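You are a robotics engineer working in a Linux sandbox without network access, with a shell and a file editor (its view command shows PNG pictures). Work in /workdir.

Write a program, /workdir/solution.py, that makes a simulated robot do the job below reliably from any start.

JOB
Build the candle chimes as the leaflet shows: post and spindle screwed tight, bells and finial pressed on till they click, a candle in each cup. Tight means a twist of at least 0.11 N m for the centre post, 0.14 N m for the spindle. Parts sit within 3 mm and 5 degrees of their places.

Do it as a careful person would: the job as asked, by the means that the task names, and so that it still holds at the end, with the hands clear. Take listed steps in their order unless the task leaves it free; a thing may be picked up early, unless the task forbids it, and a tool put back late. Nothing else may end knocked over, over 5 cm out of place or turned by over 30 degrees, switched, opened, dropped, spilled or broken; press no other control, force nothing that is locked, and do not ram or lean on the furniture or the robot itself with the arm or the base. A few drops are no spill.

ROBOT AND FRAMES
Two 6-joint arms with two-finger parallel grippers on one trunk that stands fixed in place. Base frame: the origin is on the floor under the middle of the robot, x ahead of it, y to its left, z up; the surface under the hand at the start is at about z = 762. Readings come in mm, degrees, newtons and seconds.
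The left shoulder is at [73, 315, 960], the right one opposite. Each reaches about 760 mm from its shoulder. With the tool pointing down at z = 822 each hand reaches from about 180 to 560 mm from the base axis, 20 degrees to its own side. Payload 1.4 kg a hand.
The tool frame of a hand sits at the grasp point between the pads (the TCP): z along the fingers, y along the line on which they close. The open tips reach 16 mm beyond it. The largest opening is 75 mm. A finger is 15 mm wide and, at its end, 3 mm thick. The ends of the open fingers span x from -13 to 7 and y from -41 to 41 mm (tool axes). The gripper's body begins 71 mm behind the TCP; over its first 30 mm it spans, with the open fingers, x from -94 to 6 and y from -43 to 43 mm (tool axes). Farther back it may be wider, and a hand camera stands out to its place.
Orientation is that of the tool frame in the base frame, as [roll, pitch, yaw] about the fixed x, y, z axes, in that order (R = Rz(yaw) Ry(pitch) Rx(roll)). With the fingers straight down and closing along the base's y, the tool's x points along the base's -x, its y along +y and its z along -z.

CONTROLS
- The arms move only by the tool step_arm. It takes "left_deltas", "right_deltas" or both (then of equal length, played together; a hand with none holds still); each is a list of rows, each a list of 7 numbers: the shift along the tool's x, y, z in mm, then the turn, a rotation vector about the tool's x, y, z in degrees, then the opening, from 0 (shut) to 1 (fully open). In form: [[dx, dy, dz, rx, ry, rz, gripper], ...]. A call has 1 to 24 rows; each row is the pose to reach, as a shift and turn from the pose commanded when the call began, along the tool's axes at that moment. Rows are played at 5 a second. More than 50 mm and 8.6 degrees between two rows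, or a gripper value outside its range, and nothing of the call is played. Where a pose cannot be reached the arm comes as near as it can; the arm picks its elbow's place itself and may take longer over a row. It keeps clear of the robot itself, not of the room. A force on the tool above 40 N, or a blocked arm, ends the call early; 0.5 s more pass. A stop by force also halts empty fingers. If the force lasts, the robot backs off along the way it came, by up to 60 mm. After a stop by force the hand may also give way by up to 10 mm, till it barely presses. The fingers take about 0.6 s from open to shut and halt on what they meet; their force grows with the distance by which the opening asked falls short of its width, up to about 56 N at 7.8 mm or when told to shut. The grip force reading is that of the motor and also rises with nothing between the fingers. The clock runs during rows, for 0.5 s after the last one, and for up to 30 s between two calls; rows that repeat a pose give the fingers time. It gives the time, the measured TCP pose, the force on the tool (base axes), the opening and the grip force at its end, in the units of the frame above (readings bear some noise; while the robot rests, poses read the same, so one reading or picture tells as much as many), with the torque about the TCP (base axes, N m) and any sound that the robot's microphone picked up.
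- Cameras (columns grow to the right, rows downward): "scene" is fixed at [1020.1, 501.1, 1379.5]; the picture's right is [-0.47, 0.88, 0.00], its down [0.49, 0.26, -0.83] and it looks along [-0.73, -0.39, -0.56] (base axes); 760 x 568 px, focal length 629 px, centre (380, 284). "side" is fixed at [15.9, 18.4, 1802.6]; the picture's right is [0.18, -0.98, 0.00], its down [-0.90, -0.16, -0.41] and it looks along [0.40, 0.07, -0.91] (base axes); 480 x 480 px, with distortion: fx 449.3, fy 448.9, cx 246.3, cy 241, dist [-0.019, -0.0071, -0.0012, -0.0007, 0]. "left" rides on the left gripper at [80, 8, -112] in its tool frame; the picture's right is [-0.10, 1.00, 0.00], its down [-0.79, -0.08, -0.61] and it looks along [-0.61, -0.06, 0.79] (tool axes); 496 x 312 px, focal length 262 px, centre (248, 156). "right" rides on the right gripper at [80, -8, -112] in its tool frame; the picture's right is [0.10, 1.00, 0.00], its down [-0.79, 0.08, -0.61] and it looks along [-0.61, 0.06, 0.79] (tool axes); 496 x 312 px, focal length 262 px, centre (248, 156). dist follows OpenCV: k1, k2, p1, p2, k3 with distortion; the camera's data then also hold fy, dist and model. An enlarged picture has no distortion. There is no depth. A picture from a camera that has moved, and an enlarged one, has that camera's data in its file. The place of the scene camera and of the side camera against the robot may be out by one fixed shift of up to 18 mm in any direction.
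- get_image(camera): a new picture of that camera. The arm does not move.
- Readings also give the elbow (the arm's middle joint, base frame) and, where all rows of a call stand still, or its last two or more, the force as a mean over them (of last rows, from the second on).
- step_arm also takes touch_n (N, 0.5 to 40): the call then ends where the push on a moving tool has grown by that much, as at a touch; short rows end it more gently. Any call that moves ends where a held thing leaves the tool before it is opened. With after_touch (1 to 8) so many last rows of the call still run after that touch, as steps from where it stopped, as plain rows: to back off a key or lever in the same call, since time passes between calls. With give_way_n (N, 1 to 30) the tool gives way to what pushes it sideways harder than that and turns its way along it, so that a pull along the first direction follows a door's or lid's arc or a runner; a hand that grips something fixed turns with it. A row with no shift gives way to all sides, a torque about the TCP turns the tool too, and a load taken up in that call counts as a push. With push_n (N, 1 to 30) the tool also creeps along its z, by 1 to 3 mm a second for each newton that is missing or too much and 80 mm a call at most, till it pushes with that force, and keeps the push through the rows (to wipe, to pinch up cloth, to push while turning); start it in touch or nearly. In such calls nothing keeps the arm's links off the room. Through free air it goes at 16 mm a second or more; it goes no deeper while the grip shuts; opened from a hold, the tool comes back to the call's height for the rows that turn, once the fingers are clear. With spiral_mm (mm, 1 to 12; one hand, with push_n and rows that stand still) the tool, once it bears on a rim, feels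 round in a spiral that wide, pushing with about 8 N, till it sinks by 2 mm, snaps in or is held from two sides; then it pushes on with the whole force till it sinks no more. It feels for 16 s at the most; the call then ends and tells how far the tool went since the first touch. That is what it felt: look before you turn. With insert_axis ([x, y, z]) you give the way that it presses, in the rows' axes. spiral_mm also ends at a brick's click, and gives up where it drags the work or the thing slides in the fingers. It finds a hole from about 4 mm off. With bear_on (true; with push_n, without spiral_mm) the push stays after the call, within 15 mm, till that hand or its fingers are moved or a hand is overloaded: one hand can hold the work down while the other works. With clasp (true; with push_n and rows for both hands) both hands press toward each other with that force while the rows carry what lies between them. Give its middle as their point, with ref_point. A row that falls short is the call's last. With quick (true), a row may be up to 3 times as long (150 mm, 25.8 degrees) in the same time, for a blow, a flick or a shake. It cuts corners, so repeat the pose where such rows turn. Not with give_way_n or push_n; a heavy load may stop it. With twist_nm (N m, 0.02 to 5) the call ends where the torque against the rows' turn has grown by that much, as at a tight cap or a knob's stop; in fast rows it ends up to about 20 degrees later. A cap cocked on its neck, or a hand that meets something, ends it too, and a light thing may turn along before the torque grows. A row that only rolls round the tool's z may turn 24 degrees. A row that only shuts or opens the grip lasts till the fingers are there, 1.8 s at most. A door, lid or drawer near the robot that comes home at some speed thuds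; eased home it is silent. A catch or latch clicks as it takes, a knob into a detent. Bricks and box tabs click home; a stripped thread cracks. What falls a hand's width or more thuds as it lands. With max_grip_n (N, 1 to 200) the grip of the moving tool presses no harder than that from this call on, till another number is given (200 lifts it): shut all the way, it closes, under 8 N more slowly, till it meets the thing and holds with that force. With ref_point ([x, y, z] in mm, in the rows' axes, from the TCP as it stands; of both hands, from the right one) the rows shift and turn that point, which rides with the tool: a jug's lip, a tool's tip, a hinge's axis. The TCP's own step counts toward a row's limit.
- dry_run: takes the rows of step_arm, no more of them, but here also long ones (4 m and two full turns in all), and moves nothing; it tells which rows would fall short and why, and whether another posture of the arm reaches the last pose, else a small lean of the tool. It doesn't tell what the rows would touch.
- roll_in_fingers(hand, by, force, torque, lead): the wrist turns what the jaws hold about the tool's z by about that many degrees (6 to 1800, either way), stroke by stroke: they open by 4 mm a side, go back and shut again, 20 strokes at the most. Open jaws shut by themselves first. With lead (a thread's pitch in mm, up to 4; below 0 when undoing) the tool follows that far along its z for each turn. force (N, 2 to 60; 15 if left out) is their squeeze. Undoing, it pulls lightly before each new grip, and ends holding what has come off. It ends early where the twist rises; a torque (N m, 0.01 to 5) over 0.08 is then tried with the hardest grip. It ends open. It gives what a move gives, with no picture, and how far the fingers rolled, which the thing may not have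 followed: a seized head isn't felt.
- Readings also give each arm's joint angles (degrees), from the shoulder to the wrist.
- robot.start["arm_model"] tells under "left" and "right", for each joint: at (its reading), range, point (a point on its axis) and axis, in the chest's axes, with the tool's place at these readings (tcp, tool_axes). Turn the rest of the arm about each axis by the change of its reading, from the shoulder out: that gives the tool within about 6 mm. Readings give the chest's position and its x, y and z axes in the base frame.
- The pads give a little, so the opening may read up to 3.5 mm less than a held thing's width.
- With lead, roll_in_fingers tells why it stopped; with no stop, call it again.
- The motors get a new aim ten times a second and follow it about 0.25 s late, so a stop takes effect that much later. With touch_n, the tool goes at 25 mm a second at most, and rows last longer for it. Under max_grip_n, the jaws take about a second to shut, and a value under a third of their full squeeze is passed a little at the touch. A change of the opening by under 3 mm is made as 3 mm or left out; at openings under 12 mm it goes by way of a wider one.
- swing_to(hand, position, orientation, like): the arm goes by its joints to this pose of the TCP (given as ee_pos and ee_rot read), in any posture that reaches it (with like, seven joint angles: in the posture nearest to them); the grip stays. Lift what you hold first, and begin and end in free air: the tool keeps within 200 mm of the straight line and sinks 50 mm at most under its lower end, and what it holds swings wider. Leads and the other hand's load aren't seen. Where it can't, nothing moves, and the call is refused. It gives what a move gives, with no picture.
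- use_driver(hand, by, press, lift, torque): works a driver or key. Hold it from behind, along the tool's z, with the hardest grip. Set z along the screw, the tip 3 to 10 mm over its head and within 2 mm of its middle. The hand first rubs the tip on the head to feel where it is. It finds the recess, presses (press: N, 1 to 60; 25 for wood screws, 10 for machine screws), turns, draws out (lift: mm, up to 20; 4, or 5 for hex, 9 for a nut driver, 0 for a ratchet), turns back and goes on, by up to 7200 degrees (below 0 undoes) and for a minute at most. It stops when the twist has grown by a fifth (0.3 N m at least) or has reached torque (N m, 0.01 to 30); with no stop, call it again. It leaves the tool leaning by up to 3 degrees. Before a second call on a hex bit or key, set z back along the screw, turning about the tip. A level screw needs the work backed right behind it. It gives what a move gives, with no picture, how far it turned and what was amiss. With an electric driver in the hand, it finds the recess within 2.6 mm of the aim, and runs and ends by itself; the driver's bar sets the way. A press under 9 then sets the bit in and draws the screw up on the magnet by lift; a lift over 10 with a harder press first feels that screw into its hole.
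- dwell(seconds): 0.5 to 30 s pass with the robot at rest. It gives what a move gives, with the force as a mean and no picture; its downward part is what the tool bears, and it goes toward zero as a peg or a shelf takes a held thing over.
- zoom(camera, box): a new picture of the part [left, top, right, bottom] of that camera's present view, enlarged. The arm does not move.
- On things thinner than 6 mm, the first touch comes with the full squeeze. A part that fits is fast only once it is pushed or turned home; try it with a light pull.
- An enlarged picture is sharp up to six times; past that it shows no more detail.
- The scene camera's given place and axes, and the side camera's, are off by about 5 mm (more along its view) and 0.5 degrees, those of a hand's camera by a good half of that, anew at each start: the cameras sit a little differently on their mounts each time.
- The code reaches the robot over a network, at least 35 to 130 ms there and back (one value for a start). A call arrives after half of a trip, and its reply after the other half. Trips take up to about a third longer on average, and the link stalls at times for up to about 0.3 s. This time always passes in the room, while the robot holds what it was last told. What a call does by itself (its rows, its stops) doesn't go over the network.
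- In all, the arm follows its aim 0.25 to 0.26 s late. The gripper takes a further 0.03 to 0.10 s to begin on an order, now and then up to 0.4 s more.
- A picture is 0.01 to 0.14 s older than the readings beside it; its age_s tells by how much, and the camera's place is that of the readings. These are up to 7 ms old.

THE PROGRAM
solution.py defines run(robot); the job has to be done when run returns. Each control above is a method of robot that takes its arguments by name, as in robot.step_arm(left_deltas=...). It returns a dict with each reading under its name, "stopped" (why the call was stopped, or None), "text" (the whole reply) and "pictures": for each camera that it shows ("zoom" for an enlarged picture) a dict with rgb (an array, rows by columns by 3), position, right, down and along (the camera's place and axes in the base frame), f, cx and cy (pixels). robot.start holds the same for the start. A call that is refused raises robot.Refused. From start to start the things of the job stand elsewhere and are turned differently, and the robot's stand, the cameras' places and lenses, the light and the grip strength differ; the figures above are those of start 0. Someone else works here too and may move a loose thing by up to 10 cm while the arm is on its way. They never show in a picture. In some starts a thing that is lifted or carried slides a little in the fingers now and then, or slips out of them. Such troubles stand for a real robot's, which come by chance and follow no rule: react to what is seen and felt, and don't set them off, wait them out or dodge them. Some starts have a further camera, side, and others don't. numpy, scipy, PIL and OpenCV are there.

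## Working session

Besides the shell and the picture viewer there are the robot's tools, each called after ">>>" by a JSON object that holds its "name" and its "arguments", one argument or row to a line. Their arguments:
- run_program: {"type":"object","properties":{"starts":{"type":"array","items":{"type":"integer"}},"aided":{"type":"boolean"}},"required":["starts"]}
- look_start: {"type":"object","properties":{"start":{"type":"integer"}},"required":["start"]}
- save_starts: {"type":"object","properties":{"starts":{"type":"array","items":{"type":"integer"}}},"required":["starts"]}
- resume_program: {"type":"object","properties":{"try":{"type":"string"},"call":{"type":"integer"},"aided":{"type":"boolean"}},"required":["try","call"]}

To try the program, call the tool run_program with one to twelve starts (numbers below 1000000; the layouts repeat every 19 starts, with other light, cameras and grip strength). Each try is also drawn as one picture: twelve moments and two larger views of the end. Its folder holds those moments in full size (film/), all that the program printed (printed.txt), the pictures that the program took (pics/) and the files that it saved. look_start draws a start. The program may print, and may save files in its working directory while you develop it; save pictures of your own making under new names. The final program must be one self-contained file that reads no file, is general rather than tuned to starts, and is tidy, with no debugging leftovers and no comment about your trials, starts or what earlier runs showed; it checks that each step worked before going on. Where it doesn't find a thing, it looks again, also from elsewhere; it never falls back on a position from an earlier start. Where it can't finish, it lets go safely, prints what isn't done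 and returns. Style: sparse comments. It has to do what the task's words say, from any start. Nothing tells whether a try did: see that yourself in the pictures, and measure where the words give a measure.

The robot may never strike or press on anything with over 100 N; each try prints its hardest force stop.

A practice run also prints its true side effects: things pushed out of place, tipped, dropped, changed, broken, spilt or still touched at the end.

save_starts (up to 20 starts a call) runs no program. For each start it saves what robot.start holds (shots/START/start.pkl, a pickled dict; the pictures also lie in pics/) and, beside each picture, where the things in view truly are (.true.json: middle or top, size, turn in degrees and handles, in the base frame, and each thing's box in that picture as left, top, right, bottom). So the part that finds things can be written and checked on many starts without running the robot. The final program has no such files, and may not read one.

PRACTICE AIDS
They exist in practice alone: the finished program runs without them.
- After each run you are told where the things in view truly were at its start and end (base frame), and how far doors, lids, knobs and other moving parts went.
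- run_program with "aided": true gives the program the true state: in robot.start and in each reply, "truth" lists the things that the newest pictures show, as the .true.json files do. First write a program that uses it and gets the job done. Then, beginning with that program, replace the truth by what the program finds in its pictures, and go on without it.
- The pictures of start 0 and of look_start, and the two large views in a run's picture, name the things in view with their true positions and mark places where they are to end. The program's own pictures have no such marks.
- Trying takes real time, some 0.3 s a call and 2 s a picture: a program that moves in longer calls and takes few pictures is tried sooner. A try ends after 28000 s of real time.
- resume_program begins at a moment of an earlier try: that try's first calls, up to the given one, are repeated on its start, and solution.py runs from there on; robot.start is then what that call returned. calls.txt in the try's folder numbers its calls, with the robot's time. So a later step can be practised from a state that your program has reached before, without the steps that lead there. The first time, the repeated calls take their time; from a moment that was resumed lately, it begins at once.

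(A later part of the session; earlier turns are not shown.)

>>> {"name": "run_program", "arguments": {
  "starts": [3,5,7,9,11,2,10,13,17,18],
  "aided": true
}}

```text
start 3: the program ran to its end; ended at 1215 s after 880 calls; force stops 0; side effects: none; picture: runs/023_start3/film.png
truly, at the start (base frame, mm): chime base middle [348.0, 30.0, 779.0], turned -79.0 degrees; chime candle middle [375.0, 436.0, 818.0], turned -87.0 degrees; chime candle middle [378.0, 391.0, 818.0], turned -87.0 degrees; chime candle middle [380.0, 346.0, 818.0], turned -87.0 degrees; chime candle middle [383.0, 301.0, 818.0], turned -87.0 degrees; bell arm middle [198.0, -165.0, 775.0], turned -104.0 degrees; vane wheel middle [316.0, -227.0, 806.0], turned -100.0 degrees; centre post middle [345.0, -113.0, 830.0], turned -64.0 degrees; spindle middle [340.0, 198.0, 773.0], turned 75.0 degrees; bell middle [558.0, 354.0, 777.0], turned -163.0 degrees; bell middle [290.0, 421.0, 777.0], turned 144.0 degrees; flame finial middle [246.0, 209.0, 771.0], turned -2.0 degrees; candle rack middle [379.0, 369.0, 775.0], turned -87.0 degrees; leaflet middle [607.0, 50.0, 895.0], turned -77.0 degrees; flapjack middle [473.0, 794.0, 779.0], turned -171.0 degrees
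truly, at the end (base frame, mm): chime base middle [349.0, 30.0, 779.0], turned -79.0 degrees; chime candle middle [303.0, 61.0, 822.0], turned -151.0 degrees; chime candle middle [380.0, 76.0, 822.0], turned -69.0 degrees; chime candle middle [316.0, -17.0, 822.0], turned -149.0 degrees; chime candle middle [394.0, -1.0, 822.0], turned -129.0 degrees; bell arm middle [349.0, 30.0, 912.0], turned -170.0 degrees; vane wheel middle [349.0, 31.0, 963.0], turned -56.0 degrees; centre post middle [349.0, 30.0, 853.0], turned -56.0 degrees; spindle middle [349.0, 30.0, 951.0], turned 41.0 degrees; bell middle [406.0, 40.0, 921.0], turned 146.0 degrees; bell middle [292.0, 20.0, 921.0], turned 73.0 degrees; flame finial middle [350.0, 30.0, 1018.0], turned 130.0 degrees; candle rack middle [378.0, 369.0, 775.0], turned -87.0 degrees; travel candle middle [-30.0, -520.0, 758.0], turned -168.0 degrees; tea light box middle [-20.0, -620.0, 757.0], turned 178.0 degrees

start 5: the program ran to its end; ended at 1193 s after 930 calls; force stops 0; side effects: none; picture: runs/023_start5/film.png
truly, at the start (base frame, mm): chime base middle [403.0, 50.0, 779.0], turned 25.0 degrees; chime candle middle [479.0, 355.0, 818.0], turned -89.0 degrees; chime candle middle [480.0, 310.0, 818.0], turned -89.0 degrees; chime candle middle [481.0, 265.0, 818.0], turned -89.0 degrees; chime candle middle [482.0, 220.0, 818.0], turned -89.0 degrees; bell arm middle [382.0, -106.0, 775.0], turned -17.0 degrees; vane wheel middle [401.0, -260.0, 806.0], turned -66.0 degrees; centre post middle [522.0, -109.0, 830.0], turned -97.0 degrees; spindle middle [567.0, -155.0, 773.0], turned 154.0 degrees; bell middle [393.0, 235.0, 777.0], turned 107.0 degrees; bell middle [374.0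, 465.0, 777.0], turned 50.0 degrees; flame finial middle [595.0, 325.0, 771.0], turned 84.0 degrees; travel candle middle [70.0, -570.0, 758.0], turned -168.0 degrees; candle rack middle [480.0, 287.0, 775.0], turned -89.0 degrees; tea light box middle [80.0, -670.0, 757.0], turned 178.0 degrees; votive box middle [-35.0, -570.0, 761.0], turned 176.0 degrees
truly, at the end (base frame, mm): chime base middle [403.0, 50.0, 779.0], turned 25.0 degrees; chime candle middle [422.0, 102.0, 822.0], turned -57.0 degrees; chime candle middle [351.0, 70.0, 822.0], turned -114.0 degrees; chime candle middle [457.0, 29.0, 822.0], turned -117.0 degrees; chime candle middle [384.0, -1.0, 822.0], turned -174.0 degrees; bell arm middle [403.0, 50.0, 912.0], turned -66.0 degrees; vane wheel middle [403.0, 50.0, 963.0], turned -43.0 degrees; centre post middle [403.0, 50.0, 853.0], turned -69.0 degrees; spindle middle [403.0, 50.0, 951.0], turned 169.0 degrees; bell middle [380.0, 103.0, 921.0], turned 102.0 degrees; bell middle [427.0, -3.0, 921.0], turned -16.0 degrees; flame finial middle [403.0, 51.0, 1018.0], turned 154.0 degrees; travel candle middle [70.0, -570.0, 758.0], turned -168.0 degrees; tea light box middle [80.0, -670.0, 757.0], turned 178.0 degrees; candle rack middle [477.0, 288.0, 775.0], turned -89.0 degrees; votive box middle [-35.0, -570.0, 761.0], turned 176.0 degrees

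start 7: the program ran to its end; ended at 777 s after 597 calls; force stops 0; side effects: none; picture: runs/023_start7/film.png
truly, at the start (base frame, mm): chime base middle [383.0, -45.0, 779.0], turned -5.0 degrees; chime candle middle [577.0, 272.0, 818.0], turned -91.0 degrees; chime candle middle [576.0, 227.0, 818.0], turned -91.0 degrees; chime candle middle [575.0, 182.0, 818.0], turned -91.0 degrees; chime candle middle [575.0, 137.0, 818.0], turned -91.0 degrees; bell arm middle [546.0, -56.0, 775.0], turned -110.0 degrees; vane wheel middle [461.0, -310.0, 806.0], turned -136.0 degrees; centre post middle [500.0, -190.0, 830.0], turned -93.0 degrees; spindle middle [333.0, -175.0, 773.0], turned -52.0 degrees; bell middle [451.0, 284.0, 777.0], turned 46.0 degrees; bell middle [387.0, 134.0, 777.0], turned 99.0 degrees; flame finial middle [391.0, 305.0, 771.0], turned 49.0 degrees; leaflet middle [730.0, -131.0, 895.0], turned -84.0 degrees; flapjack middle [573.0, 694.0, 779.0], turned -170.0 degrees
truly, at the end (base frame, mm): chime base middle [383.0, -45.0, 779.0], turned -6.0 degrees; chime candle middle [426.0, -10.0, 822.0], turned -157.0 degrees; chime candle middle [347.0, -2.0, 822.0], turned -132.0 degrees; chime candle middle [419.0, -88.0, 822.0], turned -35.0 degrees; chime candle middle [340.0, -80.0, 822.0], turned -116.0 degrees; bell arm middle [458.0, -35.0, 780.0], turned -84.0 degrees; vane wheel middle [461.0, -310.0, 806.0], turned -136.0 degrees; centre post middle [383.0, -45.0, 853.0], turned -68.0 degrees; spindle middle [333.0, -175.0, 773.0], turned -52.0 degrees; bell middle [451.0, 284.0, 777.0], turned 46.0 degrees; bell middle [387.0, 134.0, 777.0], turned 99.0 degrees; flame finial middle [391.0, 305.0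, 771.0], turned 49.0 degrees; travel candle middle [70.0, -620.0, 758.0], turned -168.0 degrees; tea light box middle [80.0, -720.0, 757.0], turned 178.0 degrees; votive box middle [-35.0, -620.0, 761.0], turned 176.0 degrees; flapjack middle [573.0, 694.0, 779.0], turned -170.0 degrees
stopped it can't find the arm

start 9: the program ran to its end; ended at 1264 s after 992 calls; force stops 0; side effects: none; picture: runs/023_start9/film.png
truly, at the start (base frame, mm): chime base middle [392.0, -30.0, 779.0], turned -99.0 degrees; chime candle middle [509.0, 389.0, 818.0], turned -66.0 degrees; chime candle middle [528.0, 347.0, 818.0], turned -66.0 degrees; chime candle middle [546.0, 306.0, 818.0], turned -66.0 degrees; chime candle middle [564.0, 265.0, 818.0], turned -66.0 degrees; bell arm middle [335.0, -175.0, 775.0], turned -9.0 degrees; vane wheel middle [454.0, -296.0, 806.0], turned 175.0 degrees; centre post middle [546.0, -92.0, 830.0], turned -97.0 degrees; spindle middle [533.0, 21.0, 773.0], turned -103.0 degrees; bell middle [400.0, 160.0, 777.0], turned 112.0 degrees; bell middle [403.0, 225.0, 777.0], turned -118.0 degrees; flame finial middle [293.0, 402.0, 771.0], turned 110.0 degrees; tea light box middle [80.0, -670.0, 757.0], turned 178.0 degrees; candle rack middle [537.0, 327.0, 775.0], turned -66.0 degrees; votive box middle [-35.0, -570.0, 761.0], turned 176.0 degrees; matchbox middle [-35.0, -670.0, 749.0], turned -174.0 degrees
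truly, at the end (base frame, mm): chime base middle [393.0, -30.0, 779.0], turned -99.0 degrees; chime candle middle [360.0, 15.0, 822.0], turned -128.0 degrees; chime candle middle [437.0, 2.0, 822.0], turned -67.0 degrees; chime candle middle [345.0, -63.0, 822.0], turned 152.0 degrees; chime candle middle [425.0, -75.0, 822.0], turned -129.0 degrees; bell arm middle [392.0, -29.0, 912.0], turned -9.0 degrees; vane wheel middle [392.0, -29.0, 963.0], turned -142.0 degrees; centre post middle [393.0, -30.0, 853.0], turned -83.0 degrees; spindle middle [393.0, -30.0, 951.0], turned 122.0 degrees; bell middle [335.0, -20.0, 921.0], turned 85.0 degrees; bell middle [449.0, -39.0, 921.0], turned -130.0 degrees; flame finial middle [394.0, -31.0, 1017.0], turned 152.0 degrees; tea light box middle [80.0, -670.0, 757.0], turned 178.0 degrees; votive box middle [-35.0, -570.0, 761.0], turned 176.0 degrees; candle rack middle [534.0, 327.0, 775.0], turned -65.0 degrees; matchbox middle [-35.0, -670.0, 749.0], turned -174.0 degrees

start 11: the program ran to its end; ended at 1147 s after 868 calls; force stops 0; side effects: none; picture: runs/023_start11/film.png
truly, at the start (base frame, mm): chime base middle [303.0, 69.0, 779.0], turned 87.0 degrees; chime candle middle [380.0, 358.0, 818.0], turned -90.0 degrees; chime candle middle [380.0, 313.0, 818.0], turned -90.0 degrees; chime candle middle [380.0, 268.0, 818.0], turned -90.0 degrees; chime candle middle [380.0, 223.0, 818.0], turned -90.0 degrees; bell arm middle [202.0, -241.0, 775.0], turned -100.0 degrees; vane wheel middle [335.0, -252.0, 806.0], turned 162.0 degrees; centre post middle [269.0, -97.0, 830.0], turned -62.0 degrees; spindle middle [176.0, -49.0, 773.0], turned -147.0 degrees; bell middle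 [232.0, 199.0, 777.0], turned -149.0 degrees; bell middle [219.0, 347.0, 777.0], turned -105.0 degrees; flame finial middle [453.0, 270.0, 771.0], turned 84.0 degrees; candle rack middle [380.0, 290.0, 775.0], turned -90.0 degrees; leaflet middle [585.0, -163.0, 895.0], turned -73.0 degrees
truly, at the end (base frame, mm): chime base middle [304.0, 69.0, 779.0], turned 86.0 degrees; chime candle middle [268.0, 111.0, 822.0], turned -36.0 degrees; chime candle middle [348.0, 107.0, 822.0], turned -73.0 degrees; chime candle middle [262.0, 33.0, 822.0], turned -173.0 degrees; chime candle middle [339.0, 27.0, 822.0], turned -134.0 degrees; bell arm middle [304.0, 69.0, 912.0], turned -95.0 degrees; vane wheel middle [335.0, -252.0, 806.0], turned 162.0 degrees; centre post middle [304.0, 69.0, 853.0], turned -58.0 degrees; spindle middle [304.0, 69.0, 951.0], turned -131.0 degrees; bell middle [310.0, 126.0, 921.0], turned 176.0 degrees; bell middle [219.0, 347.0, 777.0], turned -105.0 degrees; flame finial middle [453.0, 270.0, 771.0], turned 84.0 degrees; candle rack middle [379.0, 290.0, 775.0], turned -90.0 degrees; travel candle middle [-30.0, -570.0, 758.0], turned -168.0 degrees; tea light box middle [-20.0, -670.0, 757.0], turned 178.0 degrees; flapjack middle [473.0, 744.0, 779.0], turned -170.0 degrees
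stopped no way to take the bell

start 2: the program ran to its end; ended at 1211 s after 908 calls; force stops 0; side effects: none; picture: runs/023_start2/film.png
truly, at the start (base frame, mm): chime base middle [311.0, 26.0, 779.0], turned -85.0 degrees; chime candle middle [291.0, 319.0, 818.0], turned -87.0 degrees; chime candle middle [293.0, 274.0, 818.0], turned -87.0 degrees; chime candle middle [295.0, 229.0, 818.0], turned -87.0 degrees; chime candle middle [297.0, 184.0, 818.0], turned -87.0 degrees; bell arm middle [202.0, -203.0, 775.0], turned -83.0 degrees; vane wheel middle [384.0, -224.0, 806.0], turned 112.0 degrees; centre post middle [336.0, -90.0, 830.0], turned -105.0 degrees; spindle middle [463.0, -3.0, 773.0], turned -142.0 degrees; bell middle [361.0, 393.0, 777.0], turned -21.0 degrees; bell middle [486.0, 495.0, 777.0], turned -176.0 degrees; flame finial middle [272.0, 396.0, 771.0], turned 22.0 degrees; candle rack middle [294.0, 251.0, 775.0], turned -87.0 degrees; leaflet middle [620.0, 14.0, 895.0], turned -85.0 degrees
truly, at the end (base frame, mm): chime base middle [311.0, 27.0, 779.0], turned -86.0 degrees; chime candle middle [269.0, 63.0, 822.0], turned 104.0 degrees; chime candle middle [347.0, 68.0, 822.0], turned -75.0 degrees; chime candle middle [273.0, -17.0, 822.0], turned -173.0 degrees; chime candle middle [353.0, -10.0, 822.0], turned -96.0 degrees; bell arm middle [311.0, 26.0, 912.0], turned -175.0 degrees; vane wheel middle [311.0, 27.0, 963.0], turned 156.0 degrees; centre post middle [311.0, 27.0, 853.0], turned -109.0 degrees; spindle middle [311.0, 27.0, 951.0], turned -87.0 degrees; bell middle [254.0, 21.0, 921.0], turned -96.0 degrees; bell middle [369.0, 31.0, 921.0], turned 129.0 degrees; flame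 finial middle [313.0, 24.0, 1017.0], turned 132.0 degrees; candle rack middle [292.0, 251.0, 775.0], turned -88.0 degrees; flapjack middle [473.0, 794.0, 779.0], turned -171.0 degrees
stopped no way to take the candle

start 10: the program ran to its end; ended at 171 s after 164 calls; force stops 0; side effects: none; picture: runs/023_start10/film.png
truly, at the start (base frame, mm): chime base middle [434.0, 12.0, 779.0], turned 19.0 degrees; chime candle middle [423.0, 290.0, 818.0], turned -88.0 degrees; chime candle middle [425.0, 245.0, 818.0], turned -88.0 degrees; chime candle middle [427.0, 200.0, 818.0], turned -88.0 degrees; chime candle middle [428.0, 155.0, 818.0], turned -88.0 degrees; bell arm middle [323.0, -198.0, 775.0], turned -4.0 degrees; vane wheel middle [307.0, -314.0, 806.0], turned -70.0 degrees; centre post middle [424.0, -171.0, 830.0], turned -127.0 degrees; spindle middle [236.0, -98.0, 773.0], turned -73.0 degrees; bell middle [320.0, 193.0, 777.0], turned 92.0 degrees; bell middle [212.0, 130.0, 777.0], turned 55.0 degrees; flame finial middle [574.0, 193.0, 771.0], turned 141.0 degrees; candle rack middle [426.0, 223.0, 775.0], turned -88.0 degrees; leaflet middle [696.0, -108.0, 895.0], turned -84.0 degrees
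truly, at the end (base frame, mm): chime base middle [434.0, 12.0, 779.0], turned 19.0 degrees; chime candle middle [423.0, 290.0, 818.0], turned -88.0 degrees; chime candle middle [425.0, 245.0, 818.0], turned -88.0 degrees; chime candle middle [427.0, 200.0, 818.0], turned -88.0 degrees; chime candle middle [428.0, 155.0, 818.0], turned -88.0 degrees; bell arm middle [323.0, -198.0, 775.0], turned -4.0 degrees; vane wheel middle [307.0, -314.0, 806.0], turned -70.0 degrees; centre post middle [424.0, -171.0, 830.0], turned -127.0 degrees; spindle middle [236.0, -98.0, 773.0], turned -73.0 degrees; bell middle [320.0, 193.0, 777.0], turned 92.0 degrees; bell middle [212.0, 130.0, 777.0], turned 55.0 degrees; flame finial middle [574.0, 193.0, 771.0], turned 141.0 degrees; candle rack middle [426.0, 223.0, 775.0], turned -88.0 degrees; flapjack middle [523.0, 694.0, 779.0], turned -171.0 degrees; flapjack middle [556.0, 700.0, 779.0], turned -171.0 degrees
stopped it can't find the finial

start 13: the program ran to its end; ended at 1340 s after 1021 calls; force stops 0; side effects: none; picture: runs/023_start13/film.png
truly, at the start (base frame, mm): chime base middle [417.0, 8.0, 779.0], turned 165.0 degrees; chime candle middle [438.0, 322.0, 818.0], turned -92.0 degrees; chime candle middle [436.0, 277.0, 818.0], turned -92.0 degrees; chime candle middle [435.0, 232.0, 818.0], turned -92.0 degrees; chime candle middle [434.0, 187.0, 818.0], turned -92.0 degrees; bell arm middle [274.0, -20.0, 775.0], turned -78.0 degrees; vane wheel middle [440.0, -292.0, 806.0], turned 64.0 degrees; centre post middle [405.0, -139.0, 830.0], turned -101.0 degrees; spindle middle [284.0, -240.0, 773.0], turned 168.0 degrees; bell middle [343.0, 207.0, 777.0], turned -141.0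 degrees; bell middle [556.0, 233.0, 777.0], turned 60.0 degrees; flame finial middle [406.0, 495.0, 771.0], turned -165.0 degrees; candle rack middle [436.0, 255.0, 775.0], turned -92.0 degrees; flapjack middle [523.0, 744.0, 779.0], turned -170.0 degrees
truly, at the end (base frame, mm): chime base middle [418.0, 8.0, 779.0], turned 163.0 degrees; chime candle middle [391.0, 59.0, 822.0], turned -17.0 degrees; chime candle middle [467.0, 34.0, 822.0], turned -77.0 degrees; chime candle middle [369.0, -19.0, 822.0], turned 167.0 degrees; chime candle middle [444.0, -41.0, 822.0], turned -133.0 degrees; bell arm middle [418.0, 8.0, 912.0], turned -11.0 degrees; vane wheel middle [418.0, 8.0, 963.0], turned 96.0 degrees; centre post middle [418.0, 8.0, 853.0], turned -69.0 degrees; spindle middle [418.0, 8.0, 951.0], turned 170.0 degrees; bell middle [475.0, -4.0, 921.0], turned -164.0 degrees; bell middle [361.0, 19.0, 921.0], turned 28.0 degrees; flame finial middle [418.0, 8.0, 1018.0], turned 61.0 degrees; travel candle middle [20.0, -570.0, 758.0], turned -168.0 degrees; candle rack middle [435.0, 259.0, 775.0], turned -92.0 degrees; tea light box middle [30.0, -670.0, 757.0], turned 178.0 degrees; votive box middle [-85.0, -570.0, 761.0], turned 176.0 degrees

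start 17: the program ran to its end; ended at 1393 s after 1063 calls; force stops 0; side effects: none; picture: runs/023_start17/film.png
truly, at the start (base frame, mm): chime base middle [499.0, 72.0, 779.0], turned -167.0 degrees; chime candle middle [633.0, 403.0, 818.0], turned -113.0 degrees; chime candle middle [616.0, 362.0, 818.0], turned -113.0 degrees; chime candle middle [598.0, 320.0, 818.0], turned -113.0 degrees; chime candle middle [581.0, 279.0, 818.0], turned -113.0 degrees; bell arm middle [318.0, -89.0, 775.0], turned -92.0 degrees; vane wheel middle [459.0, -231.0, 806.0], turned -15.0 degrees; centre post middle [534.0, -68.0, 830.0], turned -108.0 degrees; spindle middle [433.0, -88.0, 773.0], turned 125.0 degrees; bell middle [333.0, 282.0, 777.0], turned -17.0 degrees; bell middle [339.0, 162.0, 777.0], turned -90.0 degrees; flame finial middle [390.0, 419.0, 771.0], turned -171.0 degrees; candle rack middle [607.0, 341.0, 775.0], turned -113.0 degrees
truly, at the end (base frame, mm): chime base middle [500.0, 73.0, 779.0], turned -166.0 degrees; chime candle middle [528.0, 121.0, 822.0], turned -175.0 degrees; chime candle middle [450.0, 103.0, 822.0], turned -148.0 degrees; chime candle middle [548.0, 44.0, 822.0], turned 155.0 degrees; chime candle middle [471.0, 25.0, 822.0], turned -154.0 degrees; bell arm middle [500.0, 72.0, 912.0], turned -75.0 degrees; vane wheel middle [500.0, 73.0, 963.0], turned 9.0 degrees; centre post middle [500.0, 73.0, 853.0], turned -117.0 degrees; spindle middle [500.0, 73.0, 951.0], turned -175.0 degrees; bell middle [514.0, 16.0, 921.0], turned -32.0 degrees; bell middle [485.0, 129.0, 921.0], turned -86.0 degrees; flame finial middle [499.0, 71.0, 1018.0], turned 166.0 degrees; travel candle middle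 [120.0, -520.0, 758.0], turned -168.0 degrees; tea light box middle [130.0, -620.0, 757.0], turned 178.0 degrees; candle rack middle [600.0, 341.0, 775.0], turned -113.0 degrees
stopped no way to take the candle

start 18: the program ran to its end; ended at 1474 s after 1105 calls; force stops 0; side effects: none; picture: runs/023_start18/film.png
truly, at the start (base frame, mm): chime base middle [408.0, 61.0, 779.0], turned -100.0 degrees; chime candle middle [381.0, 377.0, 818.0], turned -80.0 degrees; chime candle middle [389.0, 333.0, 818.0], turned -80.0 degrees; chime candle middle [397.0, 289.0, 818.0], turned -80.0 degrees; chime candle middle [405.0, 244.0, 818.0], turned -80.0 degrees; bell arm middle [219.0, -39.0, 775.0], turned 95.0 degrees; vane wheel middle [308.0, -259.0, 806.0], turned -175.0 degrees; centre post middle [443.0, -109.0, 830.0], turned -83.0 degrees; spindle middle [345.0, -127.0, 773.0], turned -151.0 degrees; bell middle [599.0, 282.0, 777.0], turned -113.0 degrees; bell middle [260.0, 189.0, 777.0], turned -51.0 degrees; flame finial middle [271.0, 122.0, 771.0], turned 100.0 degrees; candle rack middle [393.0, 311.0, 775.0], turned -80.0 degrees; leaflet middle [689.0, -27.0, 895.0], turned -103.0 degrees
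truly, at the end (base frame, mm): chime base middle [408.0, 61.0, 779.0], turned -101.0 degrees; chime candle middle [377.0, 107.0, 822.0], turned -22.0 degrees; chime candle middle [454.0, 93.0, 822.0], turned -41.0 degrees; chime candle middle [360.0, 29.0, 822.0], turned -179.0 degrees; chime candle middle [440.0, 16.0, 822.0], turned -122.0 degrees; bell arm middle [408.0, 61.0, 912.0], turned 79.0 degrees; vane wheel middle [408.0, 61.0, 963.0], turned -169.0 degrees; centre post middle [408.0, 61.0, 853.0], turned -72.0 degrees; spindle middle [408.0, 61.0, 951.0], turned -58.0 degrees; bell middle [397.0, 4.0, 921.0], turned -150.0 degrees; bell middle [419.0, 118.0, 921.0], turned -52.0 degrees; flame finial middle [408.0, 61.0, 1018.0], turned -128.0 degrees; candle rack middle [393.0, 311.0, 775.0], turned -80.0 degrees; travel candle middle [20.0, -570.0, 758.0], turned -168.0 degrees; tea light box middle [30.0, -670.0, 757.0], turned 178.0 degrees; votive box middle [-85.0, -570.0, 761.0], turned 176.0 degrees
```

```bash
cd /workdir; ls; wc -l src/*.py; ls runs | tail -20; cat mk.sh; cat exp/cfg.py
```

```text
cks
dev.py
exp
fing.npy
mk.sh
order.txt
par.json
pics
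runs
shots
solution.py
src
src_old
src_v2
src_v3
start0
tools
   180 src/arm.py
   109 src/belief.py
   306 src/cell.py
   306 src/find.py
    98 src/geom.py
   339 src/handle.py
   369 src/job.py
    69 src/parts.py
   139 src/shape.py
   202 src/sight.py
  2117 total
019_start3
020_start13
020_start14
020_start15
020_start16
020_start17
020_start18
021_start10
021_start2
022_start11
023_start10
023_start11
023_start13
023_start17
023_start18
023_start2
023_start3
023_start5
023_start7
023_start9
#!/bin/bash
# usage: mk.sh [extra files...]  builds solution.py
cd /workdir; : > solution.py
for f in $(cat order.txt); do [ -f src/$f.py ] && { cat src/$f.py; printf '\n\n'; } >> solution.py; done
for f in "$@"; do cat $f >> solution.py; printf '\n\n' >> solution.py; done
python3 - <<'P'
s=open('/workdir/solution.py').read().rstrip()+'\n'; open('/workdir/solution.py','w').write(s); compile(s,'s','exec')
P
UNTIL=99
```

```bash
cd /workdir; cat src/job.py
```

```text
Fit = collections.namedtuple("Fit", "holder landing home depth over play")
FITS = dict(post=Fit("base", 26.0, 22.0, 7.2, 7.2, 0.2), candle=Fit("base", 10.0, 10.0, 17.5, 17.5, 1.2),
            arm=Fit("post", 115.2, 115.2, 21.8, 21.8, 0.4), spindle=Fit("post", 133.0, 127.0, 4.0, 4.0, 0.2),
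            bell=Fit("arm", 8.0, 7.0, 9.0, 18.4, 0.5), wheel=Fit("spindle", 8.0, 8.0, 22.0, 72.0, 1.0),
            finial=Fit("wheel", 79.2, 78.2, 9.8, 9.8, 0.5))
TORQUES = dict(post=0.5, spindle=0.37)
ANY_WAY = range(0, 360, 20)
Step = collections.namedtuple("Step", "text action part spot", defaults=[(0, 0)])


class Job(Handler):
    """Builds the chimes."""

    def __init__(self, robot):
        super().__init__(robot)
        self.done = set()

    def holder(self, part):
        return self.named(FITS[part.name].holder)[0]

    def hover(self, arm, holder, local, height):
        """Line the held part up at this height over its seat, which is at local in the holder's frame."""
        part = arm.held
        for _ in range(7):
            self.belief.loosen(part, doubt([0.2, 0, 0.2], [0, 0.3, 0]), arm.tool() @ pose(PAD))
            supports = self.watch(arm, [part, holder], self.things)
            if supports[1] == 0 and not any(self.watch(arm, [self.base])):
                raise Lost(self.base)
            if not supports[0]:
                self.refit(arm)
            seen = offset(part, holder, local)
            for _ in range(5):
                now = offset(part, holder, local)
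                if np.hypot(*now[:2, 3]) < 0.7 and tilt(now) < 1.0 and -1.2 < now[2, 3] - height < 2.5:
                    break
                above = height + 0.25 * max(0.0, now[2, 3] - height - 4)
                self.line(arm, shifted(self.aim(arm, holder.world() @ local), UP * above), step=5, rest=0)
            if np.hypot(*seen[:2, 3]) < 1.6 and tilt(seen) < 1.6 and seen[2, 3] < height + 5:
                break

    def enter(self, arm, holder, local):
        """Lower the held part onto its seat; where it stands on the rim, try again a little aside."""
        part, depth = arm.held, FITS[arm.held.name].depth
        for attempt in range(9):
            aside = shifted(local, level(137.5 * attempt) * 0.55 * np.sqrt(max(0, attempt - 1)))
            self.hover(arm, holder, aside, depth + 3.5)
            self.sink(arm, holder, aside)
            self.watch(arm, [part, holder])
            left = offset(part, holder, local)[2, 3]
            if left < min(depth / 2, 3.0):
                return
            self.line(arm, shifted(arm.tool(), UP * (depth + 4 - left)), step=3, rest=0)
        raise Trouble(f"the {part.name} would not go on")

    def bring(self, part, spot, yaws):
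        """Fetch the part and lower it onto its holder at this spot. Gives the hand that holds it there."""
        fit, holder = FITS[part.name], self.holder(part)

        def seats():
            return spun(holder.world() @ pose([*spot, fit.landing]), yaws)

        arm = self.take(part, seats(), fit.over + 16)
        best = self.best_seat(arm, part, inv(part.T), seats(), fit.over + 6)
        if best is None:
            raise Trouble(f"the {part.name} lies badly in the hand")
        local = inv(holder.world()) @ best[1]
        self.haunts[part].append((holder, local))
        self.travel(arm, shifted(best[1] @ inv(part.T), UP * (fit.over + 16)))
        self.enter(arm, holder, local)
        return arm

    def leave(self, arm, spot, height):
        """Let go of the part on its holder, and see that it stays there."""
        part, holder = arm.held, self.holder(arm.held)
        self.release(arm, holder, doubt([1, 1, 1.5], [2, 2, 3]))
        self.verify(arm, part, spot, height)

    def verify(self, arm, part, spot, height):
        holder, play, local = self.holder(part), FITS[part.name].play, pose([*spot, height])
        if not self.watch(arm, [part, holder], self.things)[0]:
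            raise Lost(part)
        off = offset(part, holder, local)
        if np.hypot(*off[:2, 3]) > 3.5 or abs(off[2, 3]) > 2.5 or tilt(off) > 5:
            raise Trouble(f"the {part.name} doesn't sit right")
        self.belief.tie(part, holder, local, [play, play, 0.5, 2 * play, 2 * play, np.inf])

    def place(self, part, spot, yaws=ANY_WAY):
        self.leave(self.bring(part, spot, yaws), spot, FITS[part.name].home)

    def draw_out(self):
        """What lies too near the stand for a proper grip is drawn out before the candles are in the way."""
        for part in [thing for thing in self.things if thing.parent is None and lying(thing) and thing.middle()[0] < 230]:
            grips = grips_for(part)
            if not any(self.picks(arm, part, grips) for arm in self.arms):
                self.move(part, [(0.0, arm, G) for arm in self.arms for G, _ in grips[:3:2]])

    def place_candle(self, part, cup):
        """A candle that has sunk against the side of its cup is set in anew."""
        if part not in [arm.held for arm in self.arms]:
            self.draw_out()
        for _ in range(3):
            self.place(part, cup)
            if tilt(part.world()) < 2.8:
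                break

    def place_arm(self, part, spot):
        """The arm lies midway between the candles."""
        between = heading((inv(self.holder(part).world()) @ self.base.world())[:3, 0])
        self.place(part, spot, between + np.arange(0, 360, 90))
        if abs(wrap(heading((inv(self.base.world()) @ part.world())[:3, 0]), 90)) > 3:
            raise Trouble("the arm lies askew")

    def bear(self, arm, part, newtons, home):
        """Push straight down on the part; the joints stay near home, their angles before the push."""
        goal = 0.3 * home + 0.7 * arm.q + newtons * arm.bend(arm.q, part.world()[:3, 3])
        return self.command(arm, list(np.linspace(arm.aimed, goal, 4)[1:]) + [goal])

    def swing(self, arm, part, angle, newtons=0.0, **options):
        """Turn the tool about the part's axis by this angle, pushing down; gives why it stopped short."""
        start, axis = arm.tool(), part.world()[:3, 3]
        steps = np.linspace(0, angle, int(abs(angle) / 7.8) + 2)[1:]
        path = [arm.solve(turned_about(start, axis, UP * np.radians(a)), -4) for a in steps]
        path = list(itertools.takewhile(lambda q: q is not None, path))
        return self.play(arm, path, rest=0, push=newtons and (newtons, axis), **options) if path else "out of reach"

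    def start_thread(self, part):
        arm = self.bring(part, (0, 0), ANY_WAY)
        cloud, turn = self.cloud(arm), 0
        while turn < 48:
            q = arm.solve(turned_about(arm.tool(), part.world()[:3, 3], -UP * np.radians(turn + 8)), 4)
            if q is None or arm.clearance(q, arm.opening + 16, cloud) < 5 or not self.allowed(arm, q):
                break
            turn += 8
        self.swing(arm, part, -turn, twist_nm=0.2)
        self.leave(arm, (0, 0), FITS[part.name].landing)

    def arc(self, arm, part, pitch):
        """The widest range of headings through which the open hand can turn about an upright part."""
        cloud, width = self.cloud(arm, alone=True), GRIPS[part.name].width
        runs = [[]]
        for yaw in self.azimuth(arm, part.middle()) + np.arange(-104, 105, 8):
            q = arm.solve(pose(part.world()[:3, 3]) @ grip_on(part.name, yaw, pitch), 7)
            if q is not None and arm.clearance(q, width + 18, cloud) > 3.5:
                runs[-1].append(yaw)
            else:
                runs.append([])
        return max(runs, key=len)

    def tighten(self, arm, part, room):
        """Push down, so that the base can't turn along, and turn on by degrees. Tells whether the twist was reached."""
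        self.jaws(arm, 0, rest=2, max_grip_n=200)
        start, home, axis, torque = arm.tool(), arm.q, part.world()[:3, 3], TORQUES[part.name]
        newtons, angle = min(12.0, 0.85 * arm.most_push(home, axis)), 0.0
        for share in (0.35, 0.7, 1):
            self.bear(arm, part, newtons * share, home)
        while angle < room and arm.torque[2] < torque:
            angle += 1.0 if arm.torque[2] > 0.18 else 2.5
            q = arm.solve(turned_about(start, axis, -UP * np.radians(angle)), -4)
            if q is None or self.command(arm, [q + newtons * arm.bend(q, axis)] * 2):
                break
        tight = arm.torque[2] >= torque
        self.bear(arm, part, newtons / 2, arm.q)
        return tight

    def screw(self, part):
        """Turn the part down stroke by stroke till it is tight."""
        grip, holder = GRIPS[part.name], self.holder(part)

        def at(yaw):
            return pose(part.world()[:3, 3]) @ grip_on(part.name, yaw, pitch)

        def facing():
            return arc[0] + wrap(heading(arm.tool()[:3, 1]) - 90 - arc[0] - 90) + 90

        arcs = [(arm, pitch, self.arc(arm, part, pitch)) for arm in self.arms for pitch in grip.leans]
        arm, pitch, arc = max(arcs, key=lambda option: min(len(option[2]), 23) - abs(option[1]) / 10)
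        self.park(self.other(arm))
        for end in (0, -1):
            while len(arc) > 4 and not self.allowed(arm, arm.solve(shifted(at(arc[end]), -UP * 12), -30)):
                arc.pop(end)
        if len(arc) < 5:
            raise Trouble(f"no room to turn the {part.name}")
        arc = arc[(len(arc) - 23) // 2:][:23] if len(arc) > 23 else arc
        self.approach(arm, part, inv(part.world()) @ at(arc[len(arc) // 2]))
        for _ in range(int(3000 / (arc[-1] - arc[0] - 10)) + 3):
            self.swing(arm, part, arc[-1] - facing())
            if not any(self.look(arm.name, [part, holder], self.things)) and not any(self.second_look([part, holder])):
                raise Lost(part)
            self.settle(arm, at(facing()), 1.0, 3)
            self.close(arm, part, 25)
            self.bear(arm, part, 4, arm.q)
            stop = self.swing(arm, part, arc[0] + 8 - facing(), 4, twist_nm=0.18)
            tight = stop and self.tighten(arm, part, min(28, facing() - arc[0]))
            self.bear(arm, part, 0, arm.q)
            self.jaws(arm, grip.width + 20, rest=2)
            self.belief.loosen(part, doubt([0, 0, 0.5], [0, 0, 20]))
            self.belief.loosen(self.base, doubt([2, 2, 0], [0, 0, 7]) if stop else doubt([1, 1, 0], [0, 0, 1.5]))
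            if tight:
                self.rise(arm, headroom(part, inv(part.world()) @ arm.tool()))
                self.watch(arm, [self.base], self.things)
                return self.verify(arm, part, (0, 0), FITS[part.name].home)
        raise Trouble(f"the {part.name} doesn't get tight")

    def press(self, part, spot):
        """Press the part till it clicks, with a steep grip; the wrist is too soft for any other."""
        arm = next((arm for arm in self.arms if arm.held is part), None)
        if arm and arm.most_push(arm.q, part.world()[:3, 3]) < 20:
            self.leave(arm, spot, FITS[part.name].landing)
            arm = None
        if arm is None:
            options = [(score + 3 * min(26, arm.most_push(arm.solve(part.world() @ G), part.world()[:3, 3])), arm, [part.world() @ G], G)
                       for arm in self.arms for score, G in self.picks(arm, part, grips_for(part))]
            best = self.first_allowed(options)
            if best is None:
                raise Trouble(f"no way to press the {part.name}")
            arm = best[1]
            self.grasp(arm, part, best[3])
        home, most, newtons = arm.q, min(31.0, arm.most_push(arm.q, part.world()[:3, 3])), 0.0
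        while newtons < most and not self.clicked():
            newtons = min(most, newtons + (4 if newtons < 12 else 2.5))
            if self.bear(arm, part, newtons, home):
                newtons = 0.0
                break
        for share in (0.6, 0.3, 0):
            self.bear(arm, part, newtons * share, home)
        self.leave(arm, spot, FITS[part.name].home)
        if not self.clicked():
            raise Trouble(f"the {part.name} didn't click")

    def clicked(self):
        return any("snap" in sound or "click" in sound for sound in self.sounds)

    def press_on(self, part, spot):
        if not self.sits(part, spot):
            self.sounds.clear()
            self.bring(part, spot, ANY_WAY)
        self.press(part, spot)

    def screw_on(self, part, spot):
        if not self.sits(part, spot):
            self.start_thread(part)
        self.screw(part)

    def sits(self, part, spot):
        """Whether the part is on its holder, if not yet home."""
        if part.parent is not self.holder(part):
            return False
        off = offset(part, part.parent, pose([*spot, FITS[part.name].landing]))
        return np.hypot(*off[:2, 3]) < 3.5 and off[2, 3] < 2.5 and tilt(off) < 8

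    def recover(self, trouble):
        """Back away upward, and find again what has slipped or been moved."""
        lost = [trouble.part] if isinstance(trouble, Lost) else []
        for arm in self.arms:
            with contextlib.suppress(Trouble):
                self.command(arm, [arm.q] * 3)
            arm.held_at = arm.opening
            if arm.held and arm.opening < 2.5:
                self.belief.hand_over(arm.held, None)
                lost.append(arm.held)
                arm.held = None
            if arm.held is None and arm.opening < 36:
                self.jaws(arm, 36, rest=2)
            unknown = arm.held and isinstance(trouble, Slipped) and not self.refit(arm)
            self.back_off(arm)
            if unknown:
                self.put_aside(arm)
        self.floor = TALLEST
        try:
            near = next((part.middle() for part in lost), self.base.middle()) * [1, 1, 0] + UP * TABLE
            for part in lost:
                self.trace(part)
            self.search(near, True)
        finally:
            self.floor = 0.0

    def trace(self, part):
        """Look for a lost part where it was last set or taken; else forget it, or what has been moved with it."""
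        root = part.chain()[-1]
        if root is not part and not self.stays(root):
            return self.forget(root)
        for holder, local in self.haunts[part][::-1][:2]:
            self.belief.put(part, local, doubt([1.5, 1.5, 2], [3, 3, 3]), holder)
            if self.stays(part):
                return None
        self.belief.hand_over(part, None)
        self.done.discard(part)
        return self.forget(part)

    def stays(self, part):
        arm = self.arms[int(part.middle()[1] < 0)]
        self.visit(arm, part.middle(), 0, 15)
        return any(support and support > 0.55 for support in self.watch(arm, self.family(part)[:3]))

    def steps(self):
        """The leaflet's steps, in its order."""
        post, arm, spindle, wheel, finial = (self.named(name)[0] for name in ("post", "arm", "spindle", "wheel", "finial"))
        cups = [level(45 + 90 * k)[:2] * CUP_RADIUS for k in range(4)]
        cups.sort(key=lambda cup: -np.linalg.norm(apply(self.base.world(), [*cup, 0]) - self.rack.middle() + [150, 0, 0]))
        candles = [Step(f"candle {k + 1} in its cup", self.place_candle, candle, cups[k])
                   for k, candle in enumerate(self.named("candle"))]
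        bells = [Step(f"bell {k + 1} pressed on", self.press_on, bell, ((1 - 2 * k) * PEG_RADIUS, 0))
                 for k, bell in enumerate(self.named("bell"))]
        return [Step("post screwed tight", self.screw_on, post), *candles, Step("bell arm on the post", self.place_arm, arm),
                Step("spindle screwed tight", self.screw_on, spindle), *bells,
                Step("vane wheel on the spindle", self.place, wheel), Step("finial pressed on", self.press_on, finial)]

    def perform(self, step):
        for arm in self.arms:
            if arm.held not in (None, step.part):
                self.put_aside(arm)
        step.action(step.part, step.spot)
        self.done.add(step.part)
        self.doubted.clear()

    def inspect(self):
        """A last look, with the hands clear, that nothing has been knocked out of its place."""
        for arm in self.arms:
            self.park(arm)
        self.review()
        for candle in self.named("candle"):
            self.belief.loosen(candle, doubt([0.3, 0.3, 0], [2, 2, 0]))
            for camera in self.fixed:
                if self.seen_share(camera, candle) > 0.6:
                    self.look(camera, [candle])
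            if tilt(candle.world()) > 4.2:
                self.done.discard(candle)
                raise Trouble("a candle leans")

    def build(self, steps):
        """Do the first step that isn't done, till none is left."""
        trouble, troubles = None, collections.Counter()
        while True:
            try:
                if trouble:
                    self.recover(trouble)
                    trouble = None
                left = [step for step in steps if step.part not in self.done]
                if not left:
                    return self.inspect()
                self.perform(left[0])
            except Trouble as new:
                trouble = new
                troubles[len(self.done)] += 1
                if isinstance(new, Missing) or troubles[len(self.done)] > 8:
                    raise

    def withdraw(self):
        for arm in self.arms:
            if arm.held:
                with contextlib.suppress(Trouble):
                    self.put_aside(arm)
            arm.held = None
            with contextlib.suppress(Trouble):
                self.jaws(arm, max(arm.opening, 36), rest=2)
                self.back_off(arm)
                self.park(arm)


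def run(robot):
    job, steps = Job(robot), None
    try:
        job.survey()
        steps = job.steps()
        job.build(steps)
    except Trouble as trouble:
        left = ", ".join(step.text for step in steps if step.part not in job.done) if steps else "all of it"
        print(f"Stopped, because {trouble}. Not done: {left or 'the last check'}.")
    job.withdraw()
```

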